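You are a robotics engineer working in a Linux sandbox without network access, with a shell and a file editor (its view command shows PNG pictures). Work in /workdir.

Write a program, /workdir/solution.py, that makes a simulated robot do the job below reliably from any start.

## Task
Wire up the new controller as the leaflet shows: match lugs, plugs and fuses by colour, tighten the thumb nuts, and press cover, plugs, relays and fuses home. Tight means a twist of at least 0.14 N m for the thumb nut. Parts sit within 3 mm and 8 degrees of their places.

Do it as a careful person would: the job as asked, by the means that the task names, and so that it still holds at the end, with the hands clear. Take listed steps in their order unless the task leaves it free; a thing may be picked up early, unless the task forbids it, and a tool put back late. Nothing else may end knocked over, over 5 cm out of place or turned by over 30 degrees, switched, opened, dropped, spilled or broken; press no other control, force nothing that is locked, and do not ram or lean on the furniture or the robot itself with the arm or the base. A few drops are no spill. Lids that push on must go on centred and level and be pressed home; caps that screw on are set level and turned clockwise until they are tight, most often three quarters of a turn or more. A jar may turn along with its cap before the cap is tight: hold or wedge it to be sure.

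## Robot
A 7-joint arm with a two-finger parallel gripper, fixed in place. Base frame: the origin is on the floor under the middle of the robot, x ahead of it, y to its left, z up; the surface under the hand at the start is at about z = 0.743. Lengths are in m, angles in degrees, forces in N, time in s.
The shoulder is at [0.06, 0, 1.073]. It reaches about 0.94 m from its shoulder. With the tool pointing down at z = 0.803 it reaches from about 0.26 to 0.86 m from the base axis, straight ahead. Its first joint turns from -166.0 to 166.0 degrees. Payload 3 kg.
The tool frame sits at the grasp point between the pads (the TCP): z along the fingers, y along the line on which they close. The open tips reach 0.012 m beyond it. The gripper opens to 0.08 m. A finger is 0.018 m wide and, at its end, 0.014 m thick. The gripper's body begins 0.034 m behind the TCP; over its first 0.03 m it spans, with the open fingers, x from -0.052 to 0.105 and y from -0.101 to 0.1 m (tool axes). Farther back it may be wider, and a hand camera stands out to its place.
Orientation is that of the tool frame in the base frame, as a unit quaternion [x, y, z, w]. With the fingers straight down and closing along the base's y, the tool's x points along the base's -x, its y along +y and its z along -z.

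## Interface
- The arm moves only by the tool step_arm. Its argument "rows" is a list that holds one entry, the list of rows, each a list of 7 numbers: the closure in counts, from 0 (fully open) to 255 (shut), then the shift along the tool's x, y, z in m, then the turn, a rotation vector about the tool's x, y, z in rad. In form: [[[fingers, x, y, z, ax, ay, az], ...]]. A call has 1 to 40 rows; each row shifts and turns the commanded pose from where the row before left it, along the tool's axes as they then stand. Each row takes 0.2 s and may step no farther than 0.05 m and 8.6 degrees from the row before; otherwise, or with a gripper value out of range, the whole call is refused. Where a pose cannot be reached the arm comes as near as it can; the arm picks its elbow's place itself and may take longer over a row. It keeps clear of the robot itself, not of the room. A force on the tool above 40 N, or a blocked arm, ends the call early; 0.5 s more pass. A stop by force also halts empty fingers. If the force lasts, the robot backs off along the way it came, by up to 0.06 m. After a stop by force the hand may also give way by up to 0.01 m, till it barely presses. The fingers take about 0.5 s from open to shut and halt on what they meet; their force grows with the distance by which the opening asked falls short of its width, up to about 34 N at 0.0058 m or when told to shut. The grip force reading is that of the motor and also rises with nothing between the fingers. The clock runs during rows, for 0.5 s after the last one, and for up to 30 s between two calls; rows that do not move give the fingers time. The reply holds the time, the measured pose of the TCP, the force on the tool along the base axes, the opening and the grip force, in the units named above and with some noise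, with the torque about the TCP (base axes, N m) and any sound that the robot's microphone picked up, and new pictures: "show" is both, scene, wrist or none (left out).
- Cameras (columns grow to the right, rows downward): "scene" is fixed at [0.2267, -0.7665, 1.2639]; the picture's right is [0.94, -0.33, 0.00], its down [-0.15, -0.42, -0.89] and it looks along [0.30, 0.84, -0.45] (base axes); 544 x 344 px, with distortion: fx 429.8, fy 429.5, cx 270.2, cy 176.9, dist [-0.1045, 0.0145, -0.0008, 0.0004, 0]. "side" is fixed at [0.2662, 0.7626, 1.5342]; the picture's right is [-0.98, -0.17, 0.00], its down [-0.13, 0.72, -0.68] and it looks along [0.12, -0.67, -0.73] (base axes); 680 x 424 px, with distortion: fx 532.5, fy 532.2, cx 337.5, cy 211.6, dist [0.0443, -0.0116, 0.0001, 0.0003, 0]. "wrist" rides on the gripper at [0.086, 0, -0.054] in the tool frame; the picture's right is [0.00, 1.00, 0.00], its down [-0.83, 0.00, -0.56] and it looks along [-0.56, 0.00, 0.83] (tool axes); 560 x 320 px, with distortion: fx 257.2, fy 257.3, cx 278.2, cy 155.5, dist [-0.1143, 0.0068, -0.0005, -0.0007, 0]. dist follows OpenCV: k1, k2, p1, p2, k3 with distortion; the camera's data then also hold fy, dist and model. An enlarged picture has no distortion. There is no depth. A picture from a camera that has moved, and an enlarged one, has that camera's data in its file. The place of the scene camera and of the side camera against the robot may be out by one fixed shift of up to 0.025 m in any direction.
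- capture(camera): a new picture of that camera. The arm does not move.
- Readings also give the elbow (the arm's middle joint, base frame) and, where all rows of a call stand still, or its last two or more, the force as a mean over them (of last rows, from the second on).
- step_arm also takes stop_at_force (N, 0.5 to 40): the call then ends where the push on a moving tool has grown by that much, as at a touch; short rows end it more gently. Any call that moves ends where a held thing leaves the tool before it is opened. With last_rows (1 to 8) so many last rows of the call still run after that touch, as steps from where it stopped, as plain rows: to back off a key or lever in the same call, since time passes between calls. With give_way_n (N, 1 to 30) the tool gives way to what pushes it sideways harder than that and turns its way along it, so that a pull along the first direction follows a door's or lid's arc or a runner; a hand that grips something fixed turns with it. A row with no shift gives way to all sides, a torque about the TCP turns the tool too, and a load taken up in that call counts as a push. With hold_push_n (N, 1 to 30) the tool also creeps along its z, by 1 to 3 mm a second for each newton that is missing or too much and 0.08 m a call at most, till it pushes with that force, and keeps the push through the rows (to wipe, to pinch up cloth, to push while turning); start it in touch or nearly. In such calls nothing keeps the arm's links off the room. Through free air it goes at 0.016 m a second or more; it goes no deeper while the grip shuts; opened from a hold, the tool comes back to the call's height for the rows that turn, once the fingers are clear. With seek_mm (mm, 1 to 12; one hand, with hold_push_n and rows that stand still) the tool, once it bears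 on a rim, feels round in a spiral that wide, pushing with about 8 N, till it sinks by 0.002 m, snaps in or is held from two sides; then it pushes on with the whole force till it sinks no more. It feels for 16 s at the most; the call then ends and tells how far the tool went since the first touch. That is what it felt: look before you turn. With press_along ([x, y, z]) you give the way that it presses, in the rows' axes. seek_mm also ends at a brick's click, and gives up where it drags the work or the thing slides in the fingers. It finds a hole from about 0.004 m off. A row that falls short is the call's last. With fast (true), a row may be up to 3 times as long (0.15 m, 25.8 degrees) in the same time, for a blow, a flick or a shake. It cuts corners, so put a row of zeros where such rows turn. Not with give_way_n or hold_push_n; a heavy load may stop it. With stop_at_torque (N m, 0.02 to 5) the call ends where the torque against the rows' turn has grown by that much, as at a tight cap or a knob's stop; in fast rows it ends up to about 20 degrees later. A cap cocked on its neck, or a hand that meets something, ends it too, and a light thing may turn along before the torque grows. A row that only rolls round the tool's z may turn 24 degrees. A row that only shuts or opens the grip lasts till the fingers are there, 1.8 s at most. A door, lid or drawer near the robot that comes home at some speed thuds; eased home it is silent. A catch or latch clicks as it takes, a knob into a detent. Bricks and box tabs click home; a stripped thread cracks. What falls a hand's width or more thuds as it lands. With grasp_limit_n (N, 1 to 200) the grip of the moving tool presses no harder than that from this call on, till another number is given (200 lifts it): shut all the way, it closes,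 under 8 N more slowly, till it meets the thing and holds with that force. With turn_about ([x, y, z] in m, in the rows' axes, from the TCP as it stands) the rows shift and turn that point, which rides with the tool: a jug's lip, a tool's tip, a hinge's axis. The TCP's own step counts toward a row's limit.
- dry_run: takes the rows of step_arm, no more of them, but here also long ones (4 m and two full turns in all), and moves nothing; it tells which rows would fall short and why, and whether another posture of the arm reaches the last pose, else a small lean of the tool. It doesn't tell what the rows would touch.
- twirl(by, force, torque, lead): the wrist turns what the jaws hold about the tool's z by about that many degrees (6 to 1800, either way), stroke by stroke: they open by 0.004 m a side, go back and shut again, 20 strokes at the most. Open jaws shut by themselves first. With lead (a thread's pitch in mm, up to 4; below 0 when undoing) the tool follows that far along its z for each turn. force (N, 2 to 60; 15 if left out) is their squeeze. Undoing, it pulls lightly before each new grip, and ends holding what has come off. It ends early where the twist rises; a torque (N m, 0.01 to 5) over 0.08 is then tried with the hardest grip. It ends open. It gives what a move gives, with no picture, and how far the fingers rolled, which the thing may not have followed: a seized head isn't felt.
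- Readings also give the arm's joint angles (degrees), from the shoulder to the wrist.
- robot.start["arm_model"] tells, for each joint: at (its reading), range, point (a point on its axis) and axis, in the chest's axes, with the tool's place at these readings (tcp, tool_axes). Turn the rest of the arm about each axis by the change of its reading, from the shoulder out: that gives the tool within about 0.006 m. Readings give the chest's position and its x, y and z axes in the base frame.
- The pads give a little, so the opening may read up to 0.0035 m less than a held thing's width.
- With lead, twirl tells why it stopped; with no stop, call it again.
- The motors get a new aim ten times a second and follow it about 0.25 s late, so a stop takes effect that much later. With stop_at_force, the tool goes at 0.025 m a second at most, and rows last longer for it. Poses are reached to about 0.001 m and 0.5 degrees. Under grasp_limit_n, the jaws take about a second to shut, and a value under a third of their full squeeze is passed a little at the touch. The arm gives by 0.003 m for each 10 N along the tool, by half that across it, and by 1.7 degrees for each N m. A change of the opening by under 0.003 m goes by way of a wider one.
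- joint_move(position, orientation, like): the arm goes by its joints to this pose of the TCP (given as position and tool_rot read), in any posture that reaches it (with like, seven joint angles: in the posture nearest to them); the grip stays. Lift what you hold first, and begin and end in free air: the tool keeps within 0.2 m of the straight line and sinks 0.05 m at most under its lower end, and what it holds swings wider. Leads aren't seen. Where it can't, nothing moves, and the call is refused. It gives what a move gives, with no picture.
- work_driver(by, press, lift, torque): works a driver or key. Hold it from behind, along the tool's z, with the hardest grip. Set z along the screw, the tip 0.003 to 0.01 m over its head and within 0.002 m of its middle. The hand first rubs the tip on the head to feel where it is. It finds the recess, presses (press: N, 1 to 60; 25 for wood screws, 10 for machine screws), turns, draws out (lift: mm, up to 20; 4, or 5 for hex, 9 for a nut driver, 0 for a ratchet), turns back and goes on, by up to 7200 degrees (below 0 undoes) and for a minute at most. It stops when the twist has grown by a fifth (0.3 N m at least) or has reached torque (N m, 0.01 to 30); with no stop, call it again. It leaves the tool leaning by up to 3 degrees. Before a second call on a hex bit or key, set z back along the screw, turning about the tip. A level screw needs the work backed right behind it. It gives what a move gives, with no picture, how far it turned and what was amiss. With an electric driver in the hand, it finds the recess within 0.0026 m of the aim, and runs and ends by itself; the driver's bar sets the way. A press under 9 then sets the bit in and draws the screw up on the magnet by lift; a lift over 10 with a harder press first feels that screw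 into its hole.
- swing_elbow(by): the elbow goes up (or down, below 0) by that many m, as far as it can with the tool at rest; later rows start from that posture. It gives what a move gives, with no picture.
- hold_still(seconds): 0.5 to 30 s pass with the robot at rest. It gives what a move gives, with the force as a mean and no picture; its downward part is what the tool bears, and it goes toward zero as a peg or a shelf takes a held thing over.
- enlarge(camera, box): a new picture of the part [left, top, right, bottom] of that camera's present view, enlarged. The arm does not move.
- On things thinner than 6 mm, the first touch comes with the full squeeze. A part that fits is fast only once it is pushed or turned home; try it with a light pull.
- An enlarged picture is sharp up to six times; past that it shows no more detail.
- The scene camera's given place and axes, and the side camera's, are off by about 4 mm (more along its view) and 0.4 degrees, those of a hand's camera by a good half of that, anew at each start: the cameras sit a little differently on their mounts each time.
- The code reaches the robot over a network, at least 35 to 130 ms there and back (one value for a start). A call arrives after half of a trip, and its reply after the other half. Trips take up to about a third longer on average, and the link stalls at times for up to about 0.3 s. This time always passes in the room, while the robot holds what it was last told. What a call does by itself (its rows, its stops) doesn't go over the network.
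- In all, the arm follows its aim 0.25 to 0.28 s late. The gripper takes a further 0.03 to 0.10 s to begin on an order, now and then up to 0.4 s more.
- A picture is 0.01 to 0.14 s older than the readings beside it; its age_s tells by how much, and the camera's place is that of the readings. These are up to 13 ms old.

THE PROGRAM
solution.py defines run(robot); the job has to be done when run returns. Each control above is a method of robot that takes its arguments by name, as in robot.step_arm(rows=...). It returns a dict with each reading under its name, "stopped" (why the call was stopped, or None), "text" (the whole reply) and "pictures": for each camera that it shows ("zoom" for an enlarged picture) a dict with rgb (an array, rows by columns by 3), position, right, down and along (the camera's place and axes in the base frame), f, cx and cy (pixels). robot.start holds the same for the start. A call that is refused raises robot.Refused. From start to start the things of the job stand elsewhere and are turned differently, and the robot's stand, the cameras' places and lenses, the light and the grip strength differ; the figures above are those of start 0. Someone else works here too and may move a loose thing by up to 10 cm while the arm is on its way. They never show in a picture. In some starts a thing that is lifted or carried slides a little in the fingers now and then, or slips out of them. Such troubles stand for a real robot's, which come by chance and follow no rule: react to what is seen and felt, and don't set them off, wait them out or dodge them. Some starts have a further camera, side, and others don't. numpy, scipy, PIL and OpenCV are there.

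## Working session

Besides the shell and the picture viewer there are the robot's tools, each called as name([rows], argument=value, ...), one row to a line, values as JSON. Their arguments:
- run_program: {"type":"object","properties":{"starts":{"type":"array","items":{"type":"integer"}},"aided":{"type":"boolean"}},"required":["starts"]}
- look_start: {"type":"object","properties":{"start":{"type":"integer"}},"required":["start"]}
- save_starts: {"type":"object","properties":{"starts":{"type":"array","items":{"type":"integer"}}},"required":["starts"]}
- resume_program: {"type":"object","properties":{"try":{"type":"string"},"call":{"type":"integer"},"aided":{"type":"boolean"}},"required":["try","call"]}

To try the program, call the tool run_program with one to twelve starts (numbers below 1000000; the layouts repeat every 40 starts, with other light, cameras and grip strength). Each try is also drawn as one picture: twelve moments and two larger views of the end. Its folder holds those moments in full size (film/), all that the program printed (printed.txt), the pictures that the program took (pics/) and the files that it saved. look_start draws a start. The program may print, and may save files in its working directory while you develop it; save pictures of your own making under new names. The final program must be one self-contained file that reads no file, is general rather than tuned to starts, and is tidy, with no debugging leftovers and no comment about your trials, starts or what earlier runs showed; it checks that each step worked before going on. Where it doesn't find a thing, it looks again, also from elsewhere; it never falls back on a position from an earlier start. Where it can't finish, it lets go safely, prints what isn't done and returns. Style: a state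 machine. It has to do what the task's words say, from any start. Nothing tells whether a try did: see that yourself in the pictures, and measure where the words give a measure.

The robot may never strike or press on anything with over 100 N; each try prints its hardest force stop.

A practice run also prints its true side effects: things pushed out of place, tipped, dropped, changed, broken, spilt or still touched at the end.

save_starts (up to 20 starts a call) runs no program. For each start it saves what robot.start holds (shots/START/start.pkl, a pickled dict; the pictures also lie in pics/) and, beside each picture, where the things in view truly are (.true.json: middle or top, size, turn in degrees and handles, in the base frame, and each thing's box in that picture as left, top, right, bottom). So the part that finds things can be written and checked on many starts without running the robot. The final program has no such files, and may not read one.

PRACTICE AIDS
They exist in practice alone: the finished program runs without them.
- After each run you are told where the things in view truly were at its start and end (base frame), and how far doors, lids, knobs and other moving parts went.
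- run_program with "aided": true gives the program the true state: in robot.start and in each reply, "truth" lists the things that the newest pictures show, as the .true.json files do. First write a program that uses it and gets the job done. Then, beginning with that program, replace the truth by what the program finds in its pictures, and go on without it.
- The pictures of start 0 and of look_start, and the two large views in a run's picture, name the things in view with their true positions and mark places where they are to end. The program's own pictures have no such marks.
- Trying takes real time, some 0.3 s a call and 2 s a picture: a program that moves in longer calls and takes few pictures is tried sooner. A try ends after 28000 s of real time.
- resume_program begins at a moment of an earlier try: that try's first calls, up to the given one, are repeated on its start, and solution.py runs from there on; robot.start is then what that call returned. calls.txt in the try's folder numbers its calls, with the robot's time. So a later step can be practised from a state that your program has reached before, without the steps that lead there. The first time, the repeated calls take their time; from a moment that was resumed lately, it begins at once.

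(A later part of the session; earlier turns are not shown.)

View /tmp/m.png

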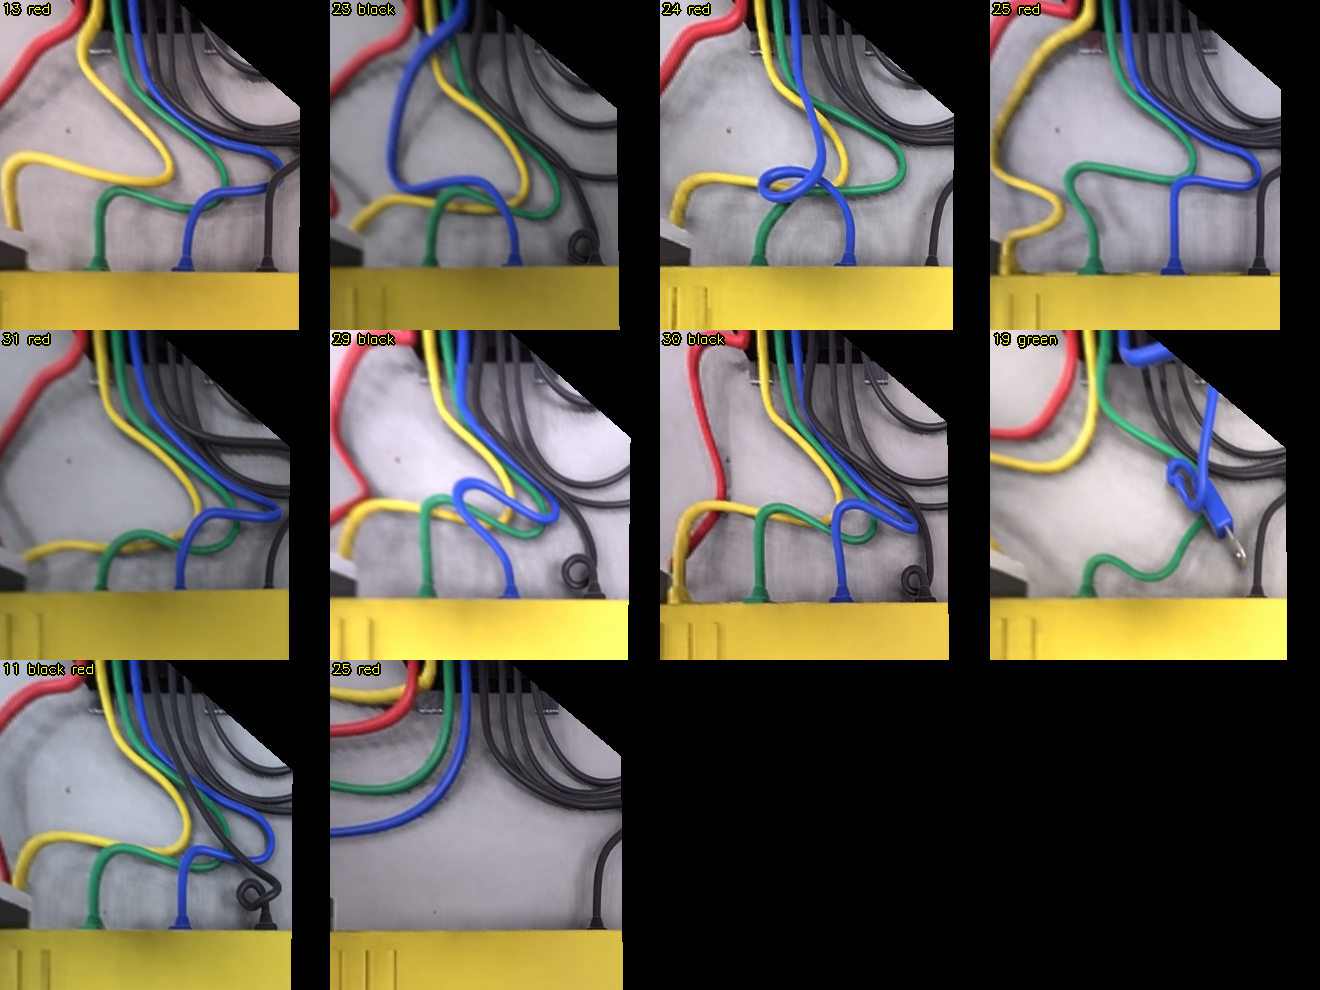

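```bash
cd /workdir && wc -l src/*.py && cat src/45_plan.py src/50_kinds.py
```

```text
    16 src/00_head.py
   196 src/10_geom.py
    83 src/15_model.py
    35 src/16_parts.py
   174 src/20_view.py
    88 src/25_colour.py
   162 src/27_search.py
   285 src/30_arm.py
    78 src/40_site.py
   123 src/42_terrain.py
   157 src/45_plan.py
   496 src/50_kinds.py
   342 src/60_job.py
  2235 total
# --------------------------------------------------------------------------- choosing a grip

# hand: the hand's pose; held: where the part will sit in the hand; doubt: by how much more its width may be off.
Grip = collections.namedtuple("Grip", "cost hand held width doubt opening final")
# turned: by how much the hand should turn on the way so that a wire uncoils, or None.
Goal = collections.namedtuple("Goal", "cost pose turned is_seat")
Route = collections.namedtuple("Route", "cost grip goal")


def lean_of(hands):
    return np.degrees(np.arccos(np.clip(-hands[..., 2, 2], -1, 1)))


class Hold:
    """The grips on one portion of a part that close along one axis: at some angles about it, with the pads at some points.

    A hold that is not final serves only to bring the part to a place where it is easier to take.
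    """

    def __init__(self, portion, axis, angles, pads, cost=0.0, final=True):
        self.points = grid(*[np.linspace(*span(extent), 9) for extent in portion])
        extent = np.ptp(self.points, axis=0)
        self.width = float(extent @ np.abs(axis))
        self.area = extent.prod() / self.width
        ways = [apply(turn(axis, angle), Y if axis[2] else -Z) for angle in angles]
        self.hands = np.array([frame(pad, np.cross(axis, way), way) @ shift(0, 0, -3) for way in ways for pad in pads])
        self.cost, self.final = cost, final


def both_ways(portion, axis, *details, **options):
    return [Hold(portion, side * axis, *details, **options) for side in (-1, 1)]


class Planner:
    """Finds a grip that is clear of everything and within reach, where the part lies and where it is to go."""

    LEAST_PAD_AREA = 28.0
    DETOUR = 8.0
    DRAG = 32.0

    def __init__(self, arm, terrain, part):
        self.arm, self.terrain, self.part = arm, terrain, part
        self.near, self.wide = terrain.relief(1), terrain.relief(3)
        self.known = {}

    def best_route(self, pose, aside):
        """Straight to the part's seat if that goes well; else, or if it is only in the way, to a stopover.

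        Where room is short the fingers may close askew and, as a last resort, feel their way down among loose things.
        """
        routes, stopovers = [], None
        level, sloping = [(None, 0)], [(roll, 0) for roll in (0, -14, 14)]
        skewed = list(itertools.product((None, -14, 14), (-45, -30, -15, 15, 30, 45)))
        for slants, bold in ((level, False), (sloping, False), (skewed, False), (sloping + skewed, True)):
            if bold:
                if routes or not self.part.setbacks:
                    break
                self.near = cv2.dilate(self.terrain.fixed, disc(3))
            grips = self.grips(pose, slants)
            if not aside:
                routes += self.to_seat(grips, self.part.coil)
            if grips and not any(route.cost < 4 + self.DETOUR for route in routes):
                stopovers = stopovers or self.part.stopovers(self, pose, aside)
                routes += self.route(grips, stopovers, 53)
            if any(route.cost < 12 + self.DETOUR for route in routes):
                break
        return min(routes, key=lambda route: route.cost, default=None)

    def to_seat(self, grips, turned=None):
        return self.route([grip for grip in grips if grip.final], [Goal(0.0, self.part.seat, turned, True)], self.part.most_lean)

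    def strain(self, hand):
        """A cost that grows as the hand's pose brings a joint near its limit; infinite if it is out of reach."""
        key = tuple(np.rint(hand[:3] * (20, 20, 20, 0.1)).ravel())
            margin = min(self.arm.margin(hand), self.arm.margin(lifted(hand, 50)) + 2)
            self.known[key] = max(0.0, 20 - margin) / 8 if margin > 3 else np.inf

    def grips(self, pose, slants=((None, 0),)):
        """All ways to take the part at this pose. A slant is the closing line's slope (None: about level) and its skew."""
        return [grip for twin, hold, slant in itertools.product(self.part.symmetries, self.part.holds, slants)
                for grip in self.grips_of_hold(pose @ twin, hold, *slant)]

    def grips_of_hold(self, pose, hold, roll, skew):
        across = (pose @ hold.hands[0])[:3, 1]
        slope = 90 - angle_between(across, Z)
        askew = slope - (np.clip(slope, -self.part.most_roll, self.part.most_roll) if roll is None else roll)
        aligned = placed(turn(Z, skew) @ turn(unit(np.cross(across, Z)), -askew) @ pose, pose[:3, 3])
        hands = aligned @ hold.hands
        hands = hands[lean_of(hands) < 53]
        if abs(askew) > 36 or not len(hands):
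            return []
        body = apply(pose, hold.points)
        spanned, off_centre = np.full(len(hands), max(hold.width, np.ptp(body @ hands[0, :3, 1]))), np.zeros(len(hands))
        if skew:
            local = (np.vstack([body[::4], apply(pose, self.part.shape.points[::3])]) - hands[:, None, :3, 3]) @ hands[:, :3, :3]
            between = (np.abs(local[..., 0]) < 10.3) & (local[..., 2] < 13)
            left, right = (np.max(side * local[..., 1], axis=1, where=between, initial=0) for side in (-1, 1))
            spanned, off_centre = left + right, (right - left) / 2
        hands[:, :3, 3] += off_centre[:, None] * hands[:, :3, 1]
        hands[:, 2, 3] += np.maximum(0, self.terrain.intrusion(self.near, hands, spanned + 3) + 0.9)
        crowding = np.clip(self.terrain.intrusion(self.wide, hands, spanned + 9), 0, 10)
        slack = 4 + sum(2.5 * (self.terrain.intrusion(self.near, hands, spanned + more) < 0) for more in (8, 12))
        local = (body - hands[:, None, :3, 3]) @ hands[:, :3, :3]
        area = hold.area * (ramp(np.abs(local[..., 0]), 10.3, 7.3) * ramp(np.abs(local[..., 2] - 3), 10.2, 8.2)).mean(axis=1)
        cost = hold.cost + 250 / (area + 1) + 0.3 * crowding + 0.15 * abs(askew) + 0.1 * abs(skew) + 0.03 * lean_of(hands)
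        for failed in self.part.failed_grips:
            cost += 4 * (np.abs(hands - failed)[:, :3] * (3, 3, 3, 0.15) < 1).all(axis=(1, 2))
        return [Grip(cost[i], hands[i], shift(0, off_centre[i], 0) @ inverse(hands[i]) @ aligned, hold.width,
                     0.3 * np.hypot(askew, skew), spanned[i] + slack[i], hold.final and not skew)
                for i in np.flatnonzero(area > self.LEAST_PAD_AREA)]

    def route(self, grips, goals, most_lean):
        """The best pair of grip and goal, as a list of one route or none."""
        options = []
        holds = np.array([inverse(grip.held) for grip in grips]).reshape(-1, 4, 4)
        openings = np.array([grip.width + 4 for grip in grips])
        for goal in goals:
            hands = goal.pose @ holds
            index = np.flatnonzero((lean_of(hands) < most_lean) & (np.abs(hands[:, 2, 1]) < 0.2))
            index = index[self.terrain.intrusion(self.terrain.fixed, hands[index], openings[index]) < (-0.5 if goal.is_seat else 2.5)]
            crowding = np.clip(self.terrain.intrusion(self.wide, hands[index], openings[index]) + 2, 0, 12)
            for i, cost in zip(index, goal.cost + 0.3 * crowding + 2 * lean_of(hands[index]) / most_lean):
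                if goal.turned is not None:
                    cost += 14 * (abs(self.arm.attitude(hands[i])[1] - self.arm.attitude(grips[i].hand)[1] - goal.turned) > 150)
                options.append(Route(grips[i].cost + cost, grips[i], goal))
        best = Route(np.inf, None, None)
        for cost, grip, goal in sorted(options, key=lambda route: route.cost):
            if cost >= best.cost:
                break
            cost += self.strain(grip.hand) + self.strain(goal.pose @ inverse(grip.held))
            if cost < best.cost:
                best = Route(cost, grip, goal)
        return [best] if best.grip else []

    def way_out(self, pose):
        """The level direction in which the part is most easily drawn towards open ground."""
        terrain, room = self.terrain, self.terrain.room(6)

        def hindrance(way):
            swept = apply(pose, self.part.shape.points[::4]) + np.linspace(4 * way, self.DRAG * way, 8)[:, None]
            blocked = terrain.read(terrain.fixed, swept) > swept[..., 2] + 1.5
            return 1000 * blocked.mean() - min(40, terrain.read(room, swept[-1].mean(axis=0))) + CHANCE.uniform(0, 5)

        return min(circle(1, 0, 16), key=hindrance)

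    def touch_point(self, pose, way):
        """The hand's pose with the shut fingertips on top of the part, from which they can draw it that way, or None."""
        corners = apply(pose, self.part.blob.corners)
        top = np.r_[corners[:, :2].mean(axis=0), corners[:, 2].max()]
        offsets = sorted(grid(range(-9, 10, 3), range(-9, 10, 3), [12.2]), key=lambda offset: norm(offset + 3 * way))
        hands = np.array([hand_pose(top + offset, yaw) for offset in offsets for yaw in range(0, 360, 15)])
        relief = cv2.dilate(self.terrain.fixed, disc(7))
        for by in np.linspace(0, self.DRAG, 5):
            hands = hands[self.terrain.intrusion(relief, shift(by * way) @ hands, 1) < -0.5]
        return next((hand for hand in hands if self.strain(hand) < 1.5), None)
# --------------------------------------------------------------------------- the parts and how each goes in

CLEARING = (120, 190)


def best_fit(fits):
    return max(fits, key=lambda found: found[1])


def upright(pose):
    """The pose of a part that looks the same from below, with its upper side up."""
    return pose if pose[2, 2] >= 0 else pose @ turn(X, 180)


class Part:
    """A loose part, what is known of it, and its seat."""

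    faces = []
    tumbles = is_keyed = False
    symmetries = [np.eye(4)]
    lookalikes = [np.eye(4)]
    tumbled_lookalikes = []
    nests = []
    stances = []
    most_roll = 0.0
    most_lean = 12.0
    slack = (3, 3, 0.7, 4, 4, 8)
    field = 100.0
    survey_lean = -3.0
    carrying_height = 75.0
    caution = {}
    way_in = (0, 0, 14)
    side_play = [0]
    check_yaws = (0, 70)

    LEAST_QUALITY = 0.5

    def __init__(self, name, colour, seat, relies_on=()):
        self.name, self.colour, self.seat, self.relies_on = name, colour, seat, relies_on
        self.done = self.was_put_in = self.is_fast = self.is_kinked = False
        self.last_seen = self.lost_at = self.coil = None
        self.failed_grips = []
        self.setbacks = self.misses = self.times_moved = self.times_in_the_way = 0

    def middle(self, pose):
        return apply(pose, (self.shape.corners.min(axis=0) + self.shape.corners.max(axis=0)) / 2)

    # ---- finding it

    def likely_spots(self):
        return ([] if self.last_seen is None else [self.last_seen[:2]]) + self.haunts

    def can_be_at(self, points):
        return True

    def identify(self, arm, terrain, rough, wide):
        """The part's pose from closer looks at a sighting, or None if it is something else, and the views taken."""
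        if not self.tumbles:
            if not arm.is_at(wide.hand):
                arm.travel(wide.hand)
            view = arm.look(rough[:3, 3], 1.3 * self.field)
            pose, quality = best_fit(fit(self.shape, rough @ twin, [view], self.slack, FAR_REACHES) for twin in self.lookalikes)
            quality *= colour_share(self, view, pose) > 0.2
            if quality < 0.25 or (quality > 0.68 and not self.setbacks) or not self.tumbled_lookalikes:
                return pose if quality > self.LEAST_QUALITY else None, [view]
        views, found = [], [(rough, 0.0)]
        for view in self.views_from_around(arm, terrain, apply(rough, self.blob.corners.mean(axis=0))):
            views.append(view)
            if len(views) > 1:
                found.append(self.any_pose_in(views, found[-1][0] if found[-1][1] > self.LEAST_QUALITY else rough))
                if found[-1][1] < 0.38 or (found[-1][1] > 0.7 and not self.is_keyed):
                    break
        pose, quality = found[-1] if found[-1][1] > self.LEAST_QUALITY or best_fit(found)[1] < 0.62 else best_fit(found)
        return pose if quality > self.LEAST_QUALITY else None, views

    def views_from_around(self, arm, terrain, point):
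        for roll in (-60, 50, 160):
            with contextlib.suppress(Setback):
                hands = [arm.outlook(point, arm.bearing(point) + roll, lean, 155) for lean in (-5, 8, 20)]
                arm.travel(next((hand for hand in hands if terrain.in_sight(point, (hand @ CAMERA)[:3, 3])), hands[-1]))
                yield arm.look(point, 150)

    def any_pose_in(self, views, rough):
        """The pose and its quality from views from several sides, however the part may lie."""
        centre = shift(self.blob.corners.mean(axis=0))
        poses = np.vstack([scattered([rough @ centre], 2500, spread) for spread in ((4, 4, 6, 120, 120, 120), (6, 6, 5, 10, 10, 60))])
        outlines = climb(self, views, poses @ inverse(centre), (2.5, 2.5, 2.5, 10, 10, 10), 4.0, 10)
        if outlines[0][1] < 0.3:
            return rough, 0.0
        poses = scattered([pose @ twin for pose, _ in [*outlines, (rough, 0)] for twin in self.tumbled_lookalikes],
                          600 // len(self.tumbled_lookalikes), (3, 3, 3, 10, 10, 14))
        found = climb(self, views, poses, (1.5, 1.5, 1.5, 5, 5, 5), 2.5, 20, by_edges=True)

        def merit(pose):
            return 1.5 * lettering_score(self.faces, pose, views) - self.is_sunk(pose)

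        twins = sorted((found[0][0] @ twin for twin in self.tumbled_lookalikes), key=merit, reverse=True)[:12]
        best = max((fit(self.shape, twin, views, LOOSE_SLACK) for twin in twins), key=lambda f: f[1] + merit(f[0]))
        closer, _ = climb(self, views, scattered([best[0]], 6, (1, 1, 1, 2, 2, 2)), (1, 1, 1, 3, 3, 3), 1.2, 6, by_edges=True)[0]
        pose, quality = best_fit([best, *(fit(self.shape, guess, views, LOOSE_SLACK) for guess in (best[0], closer))])
        return pose, 0.0 if self.is_sunk(pose) else min(quality, 0.25 + silhouette_scores(self, views, pose[None], 1.5)[0])

    def is_sunk(self, pose):
        """Whether the pose is impossible because it lies in the bench or in something fixed."""
        corners, middle = apply(pose, self.shape.corners), apply(pose, self.blob.corners.mean(axis=0, keepdims=True))
        floor = 0 if PLATE.depth(corners * (1, 1, 0) - Z).max() < 0 else TABLE
        return corners[:, 2].min() < floor - 3 or min(BOARD.depth(middle), TRAY.depth(middle)) < 0

    def lies_under(self, other, pose, wide):
        return False

    # ---- moving it

    def stopovers(self, planner, pose, aside):
        """Goals on the free bench, the cheaper the more easily the part can go on to its seat from there.

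        The part may be set down a little tilted, so that it tips into its stance.
< truncated lines 290-362 >
...y = fit(self.shape, likeliest(self.shape, poses, view), [view],
                            (*(0.3 + np.abs(unit(self.way_in))), 1, 1, 1), (1.0, 0.7, 0.5, 0.45))
        return pose if quality > 0.45 else None, view

    def is_home(self, pose):
        return self.is_fast and self.is_engaged(pose) and self.still_to_go(pose) < 2.2 and gap(pose, self.seat)[1] < 5


class Wired(Part):
    """A part on one of the controller's wires."""

    reach = 190.0
    caution = {"stop_at_force": 30}

    def likely_spots(self):
        return ([] if self.last_seen is None else [(0.6 * self.last_seen + 0.4 * OUTLET)[:2]]) + self.haunts

    def can_be_at(self, points):
        return (points[..., 0] > -12) & (np.linalg.norm(points - OUTLET, axis=-1) < 320)

    def identify(self, arm, terrain, rough, wide):
        pose, views = super().identify(arm, terrain, rough, wide)
        if pose is None or not self.can_be_at(pose[:3, 3]):
            return None, views
        self.coil = wrap(180 - heading(pose[:3, 0]))
        return upright(pose), views

    def stopovers(self, planner, pose, aside):
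        """Goals a little way towards the seat or, for a part that is in the way, at its place in the fan of wires."""
        here = pose[:3, 3]
        onward = (100, self.seat[1, 3], here[2]) - here
        near = OUTLET + apply(turn(Z, self.fan_angle), self.reach * X) if aside else here + unit(onward) * min(norm(onward), 70)
        wanted = self.coil + aside * wrap(self.fan_angle - 180)
        goals = []
        for spot in planner.terrain.free_spots(near, 4, 26, 6):
            if norm(spot - OUTLET) < max(self.reach + 15, norm(here - OUTLET)):
                for stance, most in itertools.product(self.stances, (0, 45, 90, 150, 220)):
                    turned = np.clip(wanted, -most, most)
                    goals.append(Goal(planner.DETOUR + 0.03 * norm(spot - near) + 0.02 * abs(wanted - turned),
                                      shift(spot) @ turn(Z, heading(pose[:3, 0]) + turned) @ stance, turned, False))
        return goals


class Lug(Wired):
    shape, blob, thickness = LUG, Shape([box(26, 10, 10)], spacing=3), 11.0
    rests = [shift(0, 0, 5.5)]
    stances = rests + [shift(0, 0, 7.5) @ turn(X, roll) for roll in (-80, 80)]
    lookalikes = [np.eye(4), turn(Z, 180)]
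    tumbled_lookalikes = [turn(Z, yaw) @ turn(X, roll) for yaw in (0, 180) for roll in range(0, 180, 30)]
    haunts = [(150, 150), (260, 130)]
    holds = [Hold((24, 11.2, 8), -Y, (-10, 0, 10), [(-8.8, 0, 5.2)]),
             Hold((24, 11.2, 8), Y, (-10, 0, 10), [(-8.8, 0, 5.2)], cost=1.5),
             *both_ways((24, 11.2, 8), Y, range(-40, 41, 20), [(x, 0, 4) for x in (-12, 0, 12)], final=False),
             *both_ways((24, 8, 10.8), Z, (0, 180), [(0, 0, 0)], cost=3, final=False),
             *both_ways(((21, 33), 15.2, 3.5), Y, [0], [(27, 0, 4.5)], cost=2, final=False)]
    field = 125.0
    carrying_height = 46.0
    way_in = (-0.5, 0, 12)

    def __init__(self, colour):
        self.stud = shift(0, STUDS[colour], RING_SEAT + 0.9)
        self.fan_angle, self.reach = 95 - 0.4 * STUDS[colour], 170.0 if colour == "black" else 210.0
        self.wire = np.empty((0, 3))
        super().__init__(f"{colour} lug", colour, self.on_stud())

    def on_stud(self, yaw=0.0, rise=0.0, roll=0.0):
        return lifted(self.stud, rise) @ turn(Z, 180 + yaw) @ turn(X, roll) @ shift(-RING)

    def identify(self, arm, terrain, rough, wide):
        pose, views = super().identify(arm, terrain, rough, wide)
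        if pose is not None:
            self.wire, coil = follow_wire(wide, self.colour, pose)
            self.is_kinked = abs(coil) > 250 or (LUG.depth(apply(inverse(pose), self.wire[5:])) < 3).any()
            self.coil = self.coil if self.is_kinked else coil
        return pose, views

    def lies_under(self, other, pose, wide):
        """Whether another lug, or its wire, lies across this one."""
        if not isinstance(other, Lug) or other.stud[1, 3] < self.stud[1, 3]:
            return False
        line = np.vstack([apply(pose, np.linspace(RING, -13 * X, 10)), self.wire])
        line = np.linspace(line[:-1], line[1:], 4, endpoint=False)
        covered = wide.sample(wide.project(line), colour_map(wide, other.colour)) > 0.6
        return (covered & (np.linalg.norm(line - OUTLET, axis=2) > 80) & (line[..., 0] > 50)).sum() >= 3

    def is_engaged(self, pose):
        return False

    def install(self, arm, held):
        """Lowers the ring over the stud."""
        self.coil, self.wire, self.is_kinked = 0.0, np.empty((0, 3)), False
        arm.settle(self.entry(self.seat) @ inverse(held))
        for _ in range(2):
            arm.seek(-Z, 5)
            if apply(arm.pose @ held, RING)[2] < RING_SEAT + 5:
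                return arm.let_go(8)
        raise Setback("the ring does not go over the stud")

    def view_of_stud(self, arm, yaw):
        point = apply(self.stud, (20, 0, 4))
        arm.travel(arm.outlook(point, yaw, 12, 160), height=70)
        return arm.look(point, 145)

    def look_at_seat(self, arm, yaw=0):
        view = self.view_of_stud(arm, yaw)
        return self.pose_near_stud(view), view

    def pose_near_stud(self, view):
        """The lug's pose if the view shows it loosely on its stud or beside that."""
        guesses = [likeliest(LUG, [self.on_stud(*way) for way in grid(range(-50, 51), range(0, 11, 2), [roll])], view)
                   for roll in range(-45, 46, 15)]
        found = best_fit(fit(LUG, guess, [view], (1, 1, 1.5, 8, 8, 3), pivot=self.stud) for guess in guesses)
        if found[1] < 0.6:
            shifts = np.array([shift(step) for step in grid(range(-20, 31), range(-22, 23), [0])])
            guesses = [likeliest(LUG, shifts @ self.on_stud(yaw, 2), view) for yaw in range(-40, 41, 5)]
            found = best_fit([found, *(fit(LUG, guess, [view], (2, 2, 1, 8, 8, 4)) for guess in guesses)])
        return found[0] if found[1] > 0.45 else None

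    def is_home(self, pose):
        ring = apply(pose, RING)
        return norm((ring - self.stud[:3, 3])[:2]) < 2.8 and ring[2] < STUD_TOP + 1

    def turned(self, arm):
        """By how much the lug is turned under its nut, or None if it is not seen there."""
        screens = [(NUT, lifted(self.stud, 1))]
        for yaw in (0, 70):
            view = self.view_of_stud(arm, yaw)
            guess = likeliest(SHANK, [self.on_stud(angle) for angle in range(-45, 46)], view, screens)
            pose, quality = fit(SHANK, guess, [view], (0.7, 0.7, 0.3, 1, 1, 2), (1.4, 1.0, 0.7, 0.5, 0.45), self.stud, screens)
            if quality > 0.45 and self.is_home(pose):
                return heading(-pose[:3, 0])
        return None

    def straighten(self, arm, turned):
        """Dips an edge of the shut fingertips beside the sleeve and rakes the sleeve into line."""
        side, y = np.sign(turned), self.stud[1, 3]
        edge = np.array([8.8 * side, 0, 12.2])
        hand = hand_pose((41.5, y + 40 * np.sin(np.radians(turned)) + 10 * side, 19), 90, -25 * side) @ shift(-edge)
        arm.travel(lifted(hand, 14), height=75, opening=1)
        arm.touch(hand, 6)
        for _ in range(4):
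            beyond = side * (apply(arm.pose, edge)[1] - y) - 7.1
            if beyond < 0.6 or arm.touch(shift(0, -side * (beyond + 0.3), 0) @ arm.aim, 25):
                break
        arm.move(shift(0, 2 * side, 0) @ arm.pose, shift(0, 2 * side, 30) @ arm.pose, step=10)


class Plug(Wired):
    shape, thickness = PLUG, 20.0
    blob = Shape([Solid(np.vstack([box(22, 20, 12).corners, box((9, 21), 15, 8).corners]))], spacing=4)
    rests = stances = [shift(0, 0, 6.4)]
    lookalikes = tumbled_lookalikes = [np.eye(4), shift(10, 0, 0) @ turn(Z, 180)]
    haunts = [(160, -200)]
    holds = [Hold((20, 20, 11), -Y, (-15, 0, 15), [(-1, 0, 4.5)]),
             Hold((20, 20, 11), Y, (-15, 0, 15), [(-1, 0, 4.5)], cost=1.5),
             *both_ways((20, 20, 11), Y, range(-40, 41, 20), [(x, 0, 4) for x in (-10, 0, 10)], final=False)]
    most_lean = 17.0
    way_in = (13, 0, 0)

    def __init__(self, colour):
        super().__init__(f"{colour} plug", colour, shift(68.7, PLUG_SOCKETS[colour], 15.4) @ turn(Z, 180))
        self.fan_angle = -183 - 0.5 * PLUG_SOCKETS[colour]
        self.survey_lean = 26.0 if colour == "white" else 10.0


class Nut(Part):
    shape, blob, thickness = NUT, Shape([Solid(np.vstack([circle(10.5, z, 12) for z in (6, 19.7)]))], spacing=5), 21.0
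    rests = [np.eye(4), shift(0, 0, 10.3) @ turn(Y, 90)]
    stances = [turn(Y, angle) for angle in (0, 90, -90)]
    symmetries = [turn(Z, angle) for angle in range(0, 360, 15)]
    tumbled_lookalikes = [np.eye(4), shift(0, 0, 25.7) @ turn(X, 180)]
    haunts = [(-30, 200), (-30, -50)]
    holds = [Hold((14, 20.6, (6, 19.7)), Y, [0], [(0, 0, 21.2)]),
             Hold((14, 20.6, (6, 19.7)), Y, range(0, 360, 10), [(0, 0, 13)], final=False),
             Hold((12, 12, (0, 20)), Z, [-90], [(0, 0, 10)], cost=1, final=False)]
    slack = (3, 3, 1, 0.5, 0.5, 0.01)
    field = 80.0
    way_in = (0, 0, 10)

    SNUG, TIGHT = 0.1, 0.14
    CLEAR, LIGHT_HOLD = 27.5, 18.5

    def __init__(self, lug, relies_on):
        super().__init__(f"thumb nut on the {lug.colour} stud", "black", lifted(lug.stud, 0.9), relies_on)
        self.lug = lug

    def hand(self, yaw):
        """Where the hand turns the nut, with the fingertips above the towers."""
        return hand_pose((*self.seat[:2, 3], 45.2 if abs(self.seat[1, 3]) > 80 else 43.8), yaw)

    def install(self, arm, held):
        """Screws the nut down, and straightens the lug under it."""
        if not self.is_engaged(arm.pose @ held):
            self.start_thread(arm, held)
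        self.run_down(arm)
        for _ in range(4):
            self.tighten(arm)
            turned = self.lug.turned(arm)
            if turned is None:
                raise Setback("the lug is not seen lying flat under it")
            if abs(turned) < 4.5:
                self.is_fast = True
                return
            self.lug.straighten(arm, turned)
            arm.travel(lifted(self.hand(0), 12), height=58, opening=self.CLEAR)
        raise Setback("the lug under it stays askew")

    def start_thread(self, arm, held):
        """Sets the nut on the stud and turns it until it holds against a light pull."""
        def spun(hand, by):
            return [self.seat @ turn(Z, angle) @ inverse(self.seat) @ hand for angle in np.linspace(0, by, 2 + int(abs(by) / 8))[1:]]

        hand = self.entry(self.seat) @ inverse(held)
        hand = spun(hand, arm.bearing(self.seat[:3, 3]) + 175 - arm.attitude(hand)[1])[-1]
        for attempt in range(3):
            arm.travel(lifted(hand, 4), height=0)
            arm.settle(hand)
            arm.touch(lifted(hand, -7), 6)
            if attempt or (arm.pose @ held)[2, 3] > STUD_TOP - 0.5:
                arm.seek(-Z, 5)
            arm.follow(*spun(arm.aim, -270), hold_push_n=4)
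            if arm.touch(lifted(arm.pose, 5), 9, step=1):
                return arm.move(lifted(arm.aim, -1))
        raise Setback("its thread does not catch")

    def run_down(self, arm):
        """Spins the nut in long, light strokes until it is snug."""
        ahead = arm.bearing(self.seat[:3, 3])
        arm.stay(opening=self.CLEAR)
        arm.settle(self.hand(arm.attitude(arm.pose)[1]))
        for _ in range(12):
            if arm.roll_to(ahead + 185):
                arm.settle(self.hand(arm.attitude(arm.pose)[1]))
            arm.stay(opening=self.LIGHT_HOLD)
            if arm.width < self.LIGHT_HOLD + 0.6:
                raise Setback("the fingers do not find it on the stud")
            snug = arm.roll_to(ahead - 100, stop_at_torque=self.SNUG)
            arm.stay(opening=self.CLEAR)
            if snug:
                return

    def tighten(self, arm):
        """Turns slowly with the hardest grip until the twist is passed twice running, by as much as the grip allows."""
        for excess in (0.08, 0.06, 0.04, 0.03, 0.02, 0.02):
            arm.roll_to(arm.bearing(self.seat[:3, 3]) + 60)
            arm.settle(self.hand(arm.attitude(arm.pose)[1]))
            arm.stay(opening=self.LIGHT_HOLD)
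            arm.stay(opening=0)
            tight = all("torque" in str(arm.follow(arm.aim @ turn(Z, by), sweep=3, stop_at_torque=self.TIGHT + excess))
                        for by in (115, 40))
            arm.stay(opening=self.CLEAR)
            if tight:
                return arm.move(lifted(arm.aim, 20), step=10)
        raise Setback("it does not get tight")


class Cover(Part):
    shape, blob, thickness = COVER, Shape([box(242, 44, (-3, 0))], spacing=8), 44.0
    rests = [shift(0, 0, 24)]
    symmetries = [np.eye(4), turn(Z, 180)]
    haunts = [(210, 360)]
    holds = [Hold(((x - 15, x + 15), 44, (-17, 0)), Y, (-20, -10, 0, 10, 20), [(x, 0, -3)], cost=abs(x) / 10) for x in (-25, 0, 25)]
    most_lean = 22.0
    slack = (4, 4, 1, 1, 1, 3)
    field = 330.0
    carrying_height = 95.0
    way_in = (0, 0, 12)
    side_play = np.linspace(-15, 15, 61)
    check_yaws = (0, 12)

    def __init__(self):
        super().__init__("cover", "yellow", shift(0, 0, 45.6) @ turn(Z, 90))


class Relay(Part):
    shape, faces, blob, thickness = RELAY, RELAY_FACES, Shape([box(29, 29, 28.5)], spacing=6), 29.0
    tumbles = is_keyed = True
    rests = [shift(0, 0, z) for z in (14.5, 25, 30)]
    nests = [shift(nest) @ shift(0, 0, 14.5) for nest in RELAY_NESTS]
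    stances = [np.eye(4)] + [turn(axis, angle) for axis in (X, Y) for angle in (-90, 90)]
    tumbled_lookalikes = [turn(v, 1) for v in Rotation.create_group("O").as_rotvec(degrees=True)]
    haunts = [(0, 290)]
    holds = [hold for axis in (X, Y) for hold in both_ways((30.4, 28.2, 28), axis, range(0, 360, 5), [(0, 0, 2)])]
    most_roll, most_lean = 8.0, 53.0
    carrying_height = 100.0

    def __init__(self, number):
        super().__init__(f"relay {number + 1}", "black", shift(RELAY_SOCKETS[number]) @ shift(0, 0, 14.8))


class Fuse(Part):
    shape, faces, blob, thickness = FUSE, FUSE_FACES, Shape([box(29, 8, 22)], spacing=4), 13.0
    tumbles = True
    rests = [shift(0, 0, 27), shift(0, 0, 4.5) @ turn(X, 90), shift(0, 0, 14) @ turn(X, 45), shift(0, 0, 14) @ turn(Y, 90)]
    nests = [shift(nest) @ shift(0, 0, 12) for nest in FUSE_NESTS]
    stances = [turn(X, 90), turn(Y, 90), turn(X, 180)]
    symmetries = [np.eye(4), turn(Z, 180)]
    tumbled_lookalikes = [np.eye(4), turn(X, 180)]
    haunts = [(0, 190)]
    holds = [*both_ways((29, 8, 22), X, range(0, 360, 5), [(0, 0, 1), (0, 0, 6)]),
             *both_ways((29, 8.4, 22), Y, range(0, 360, 10), [(0, 0, 5)]),
             *both_ways((24, 2.5, (-23, 11)), Z, range(0, 360, 15), [(0, 0, -6)], cost=2, final=False)]
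    most_roll, most_lean = 8.0, 53.0
    carrying_height = 100.0

    def __init__(self, colour):
        super().__init__(f"{colour} fuse", colour, shift(FUSE_HOLDERS[colour]) @ shift(0, 0, 11.5) @ turn(Z, 90))
```

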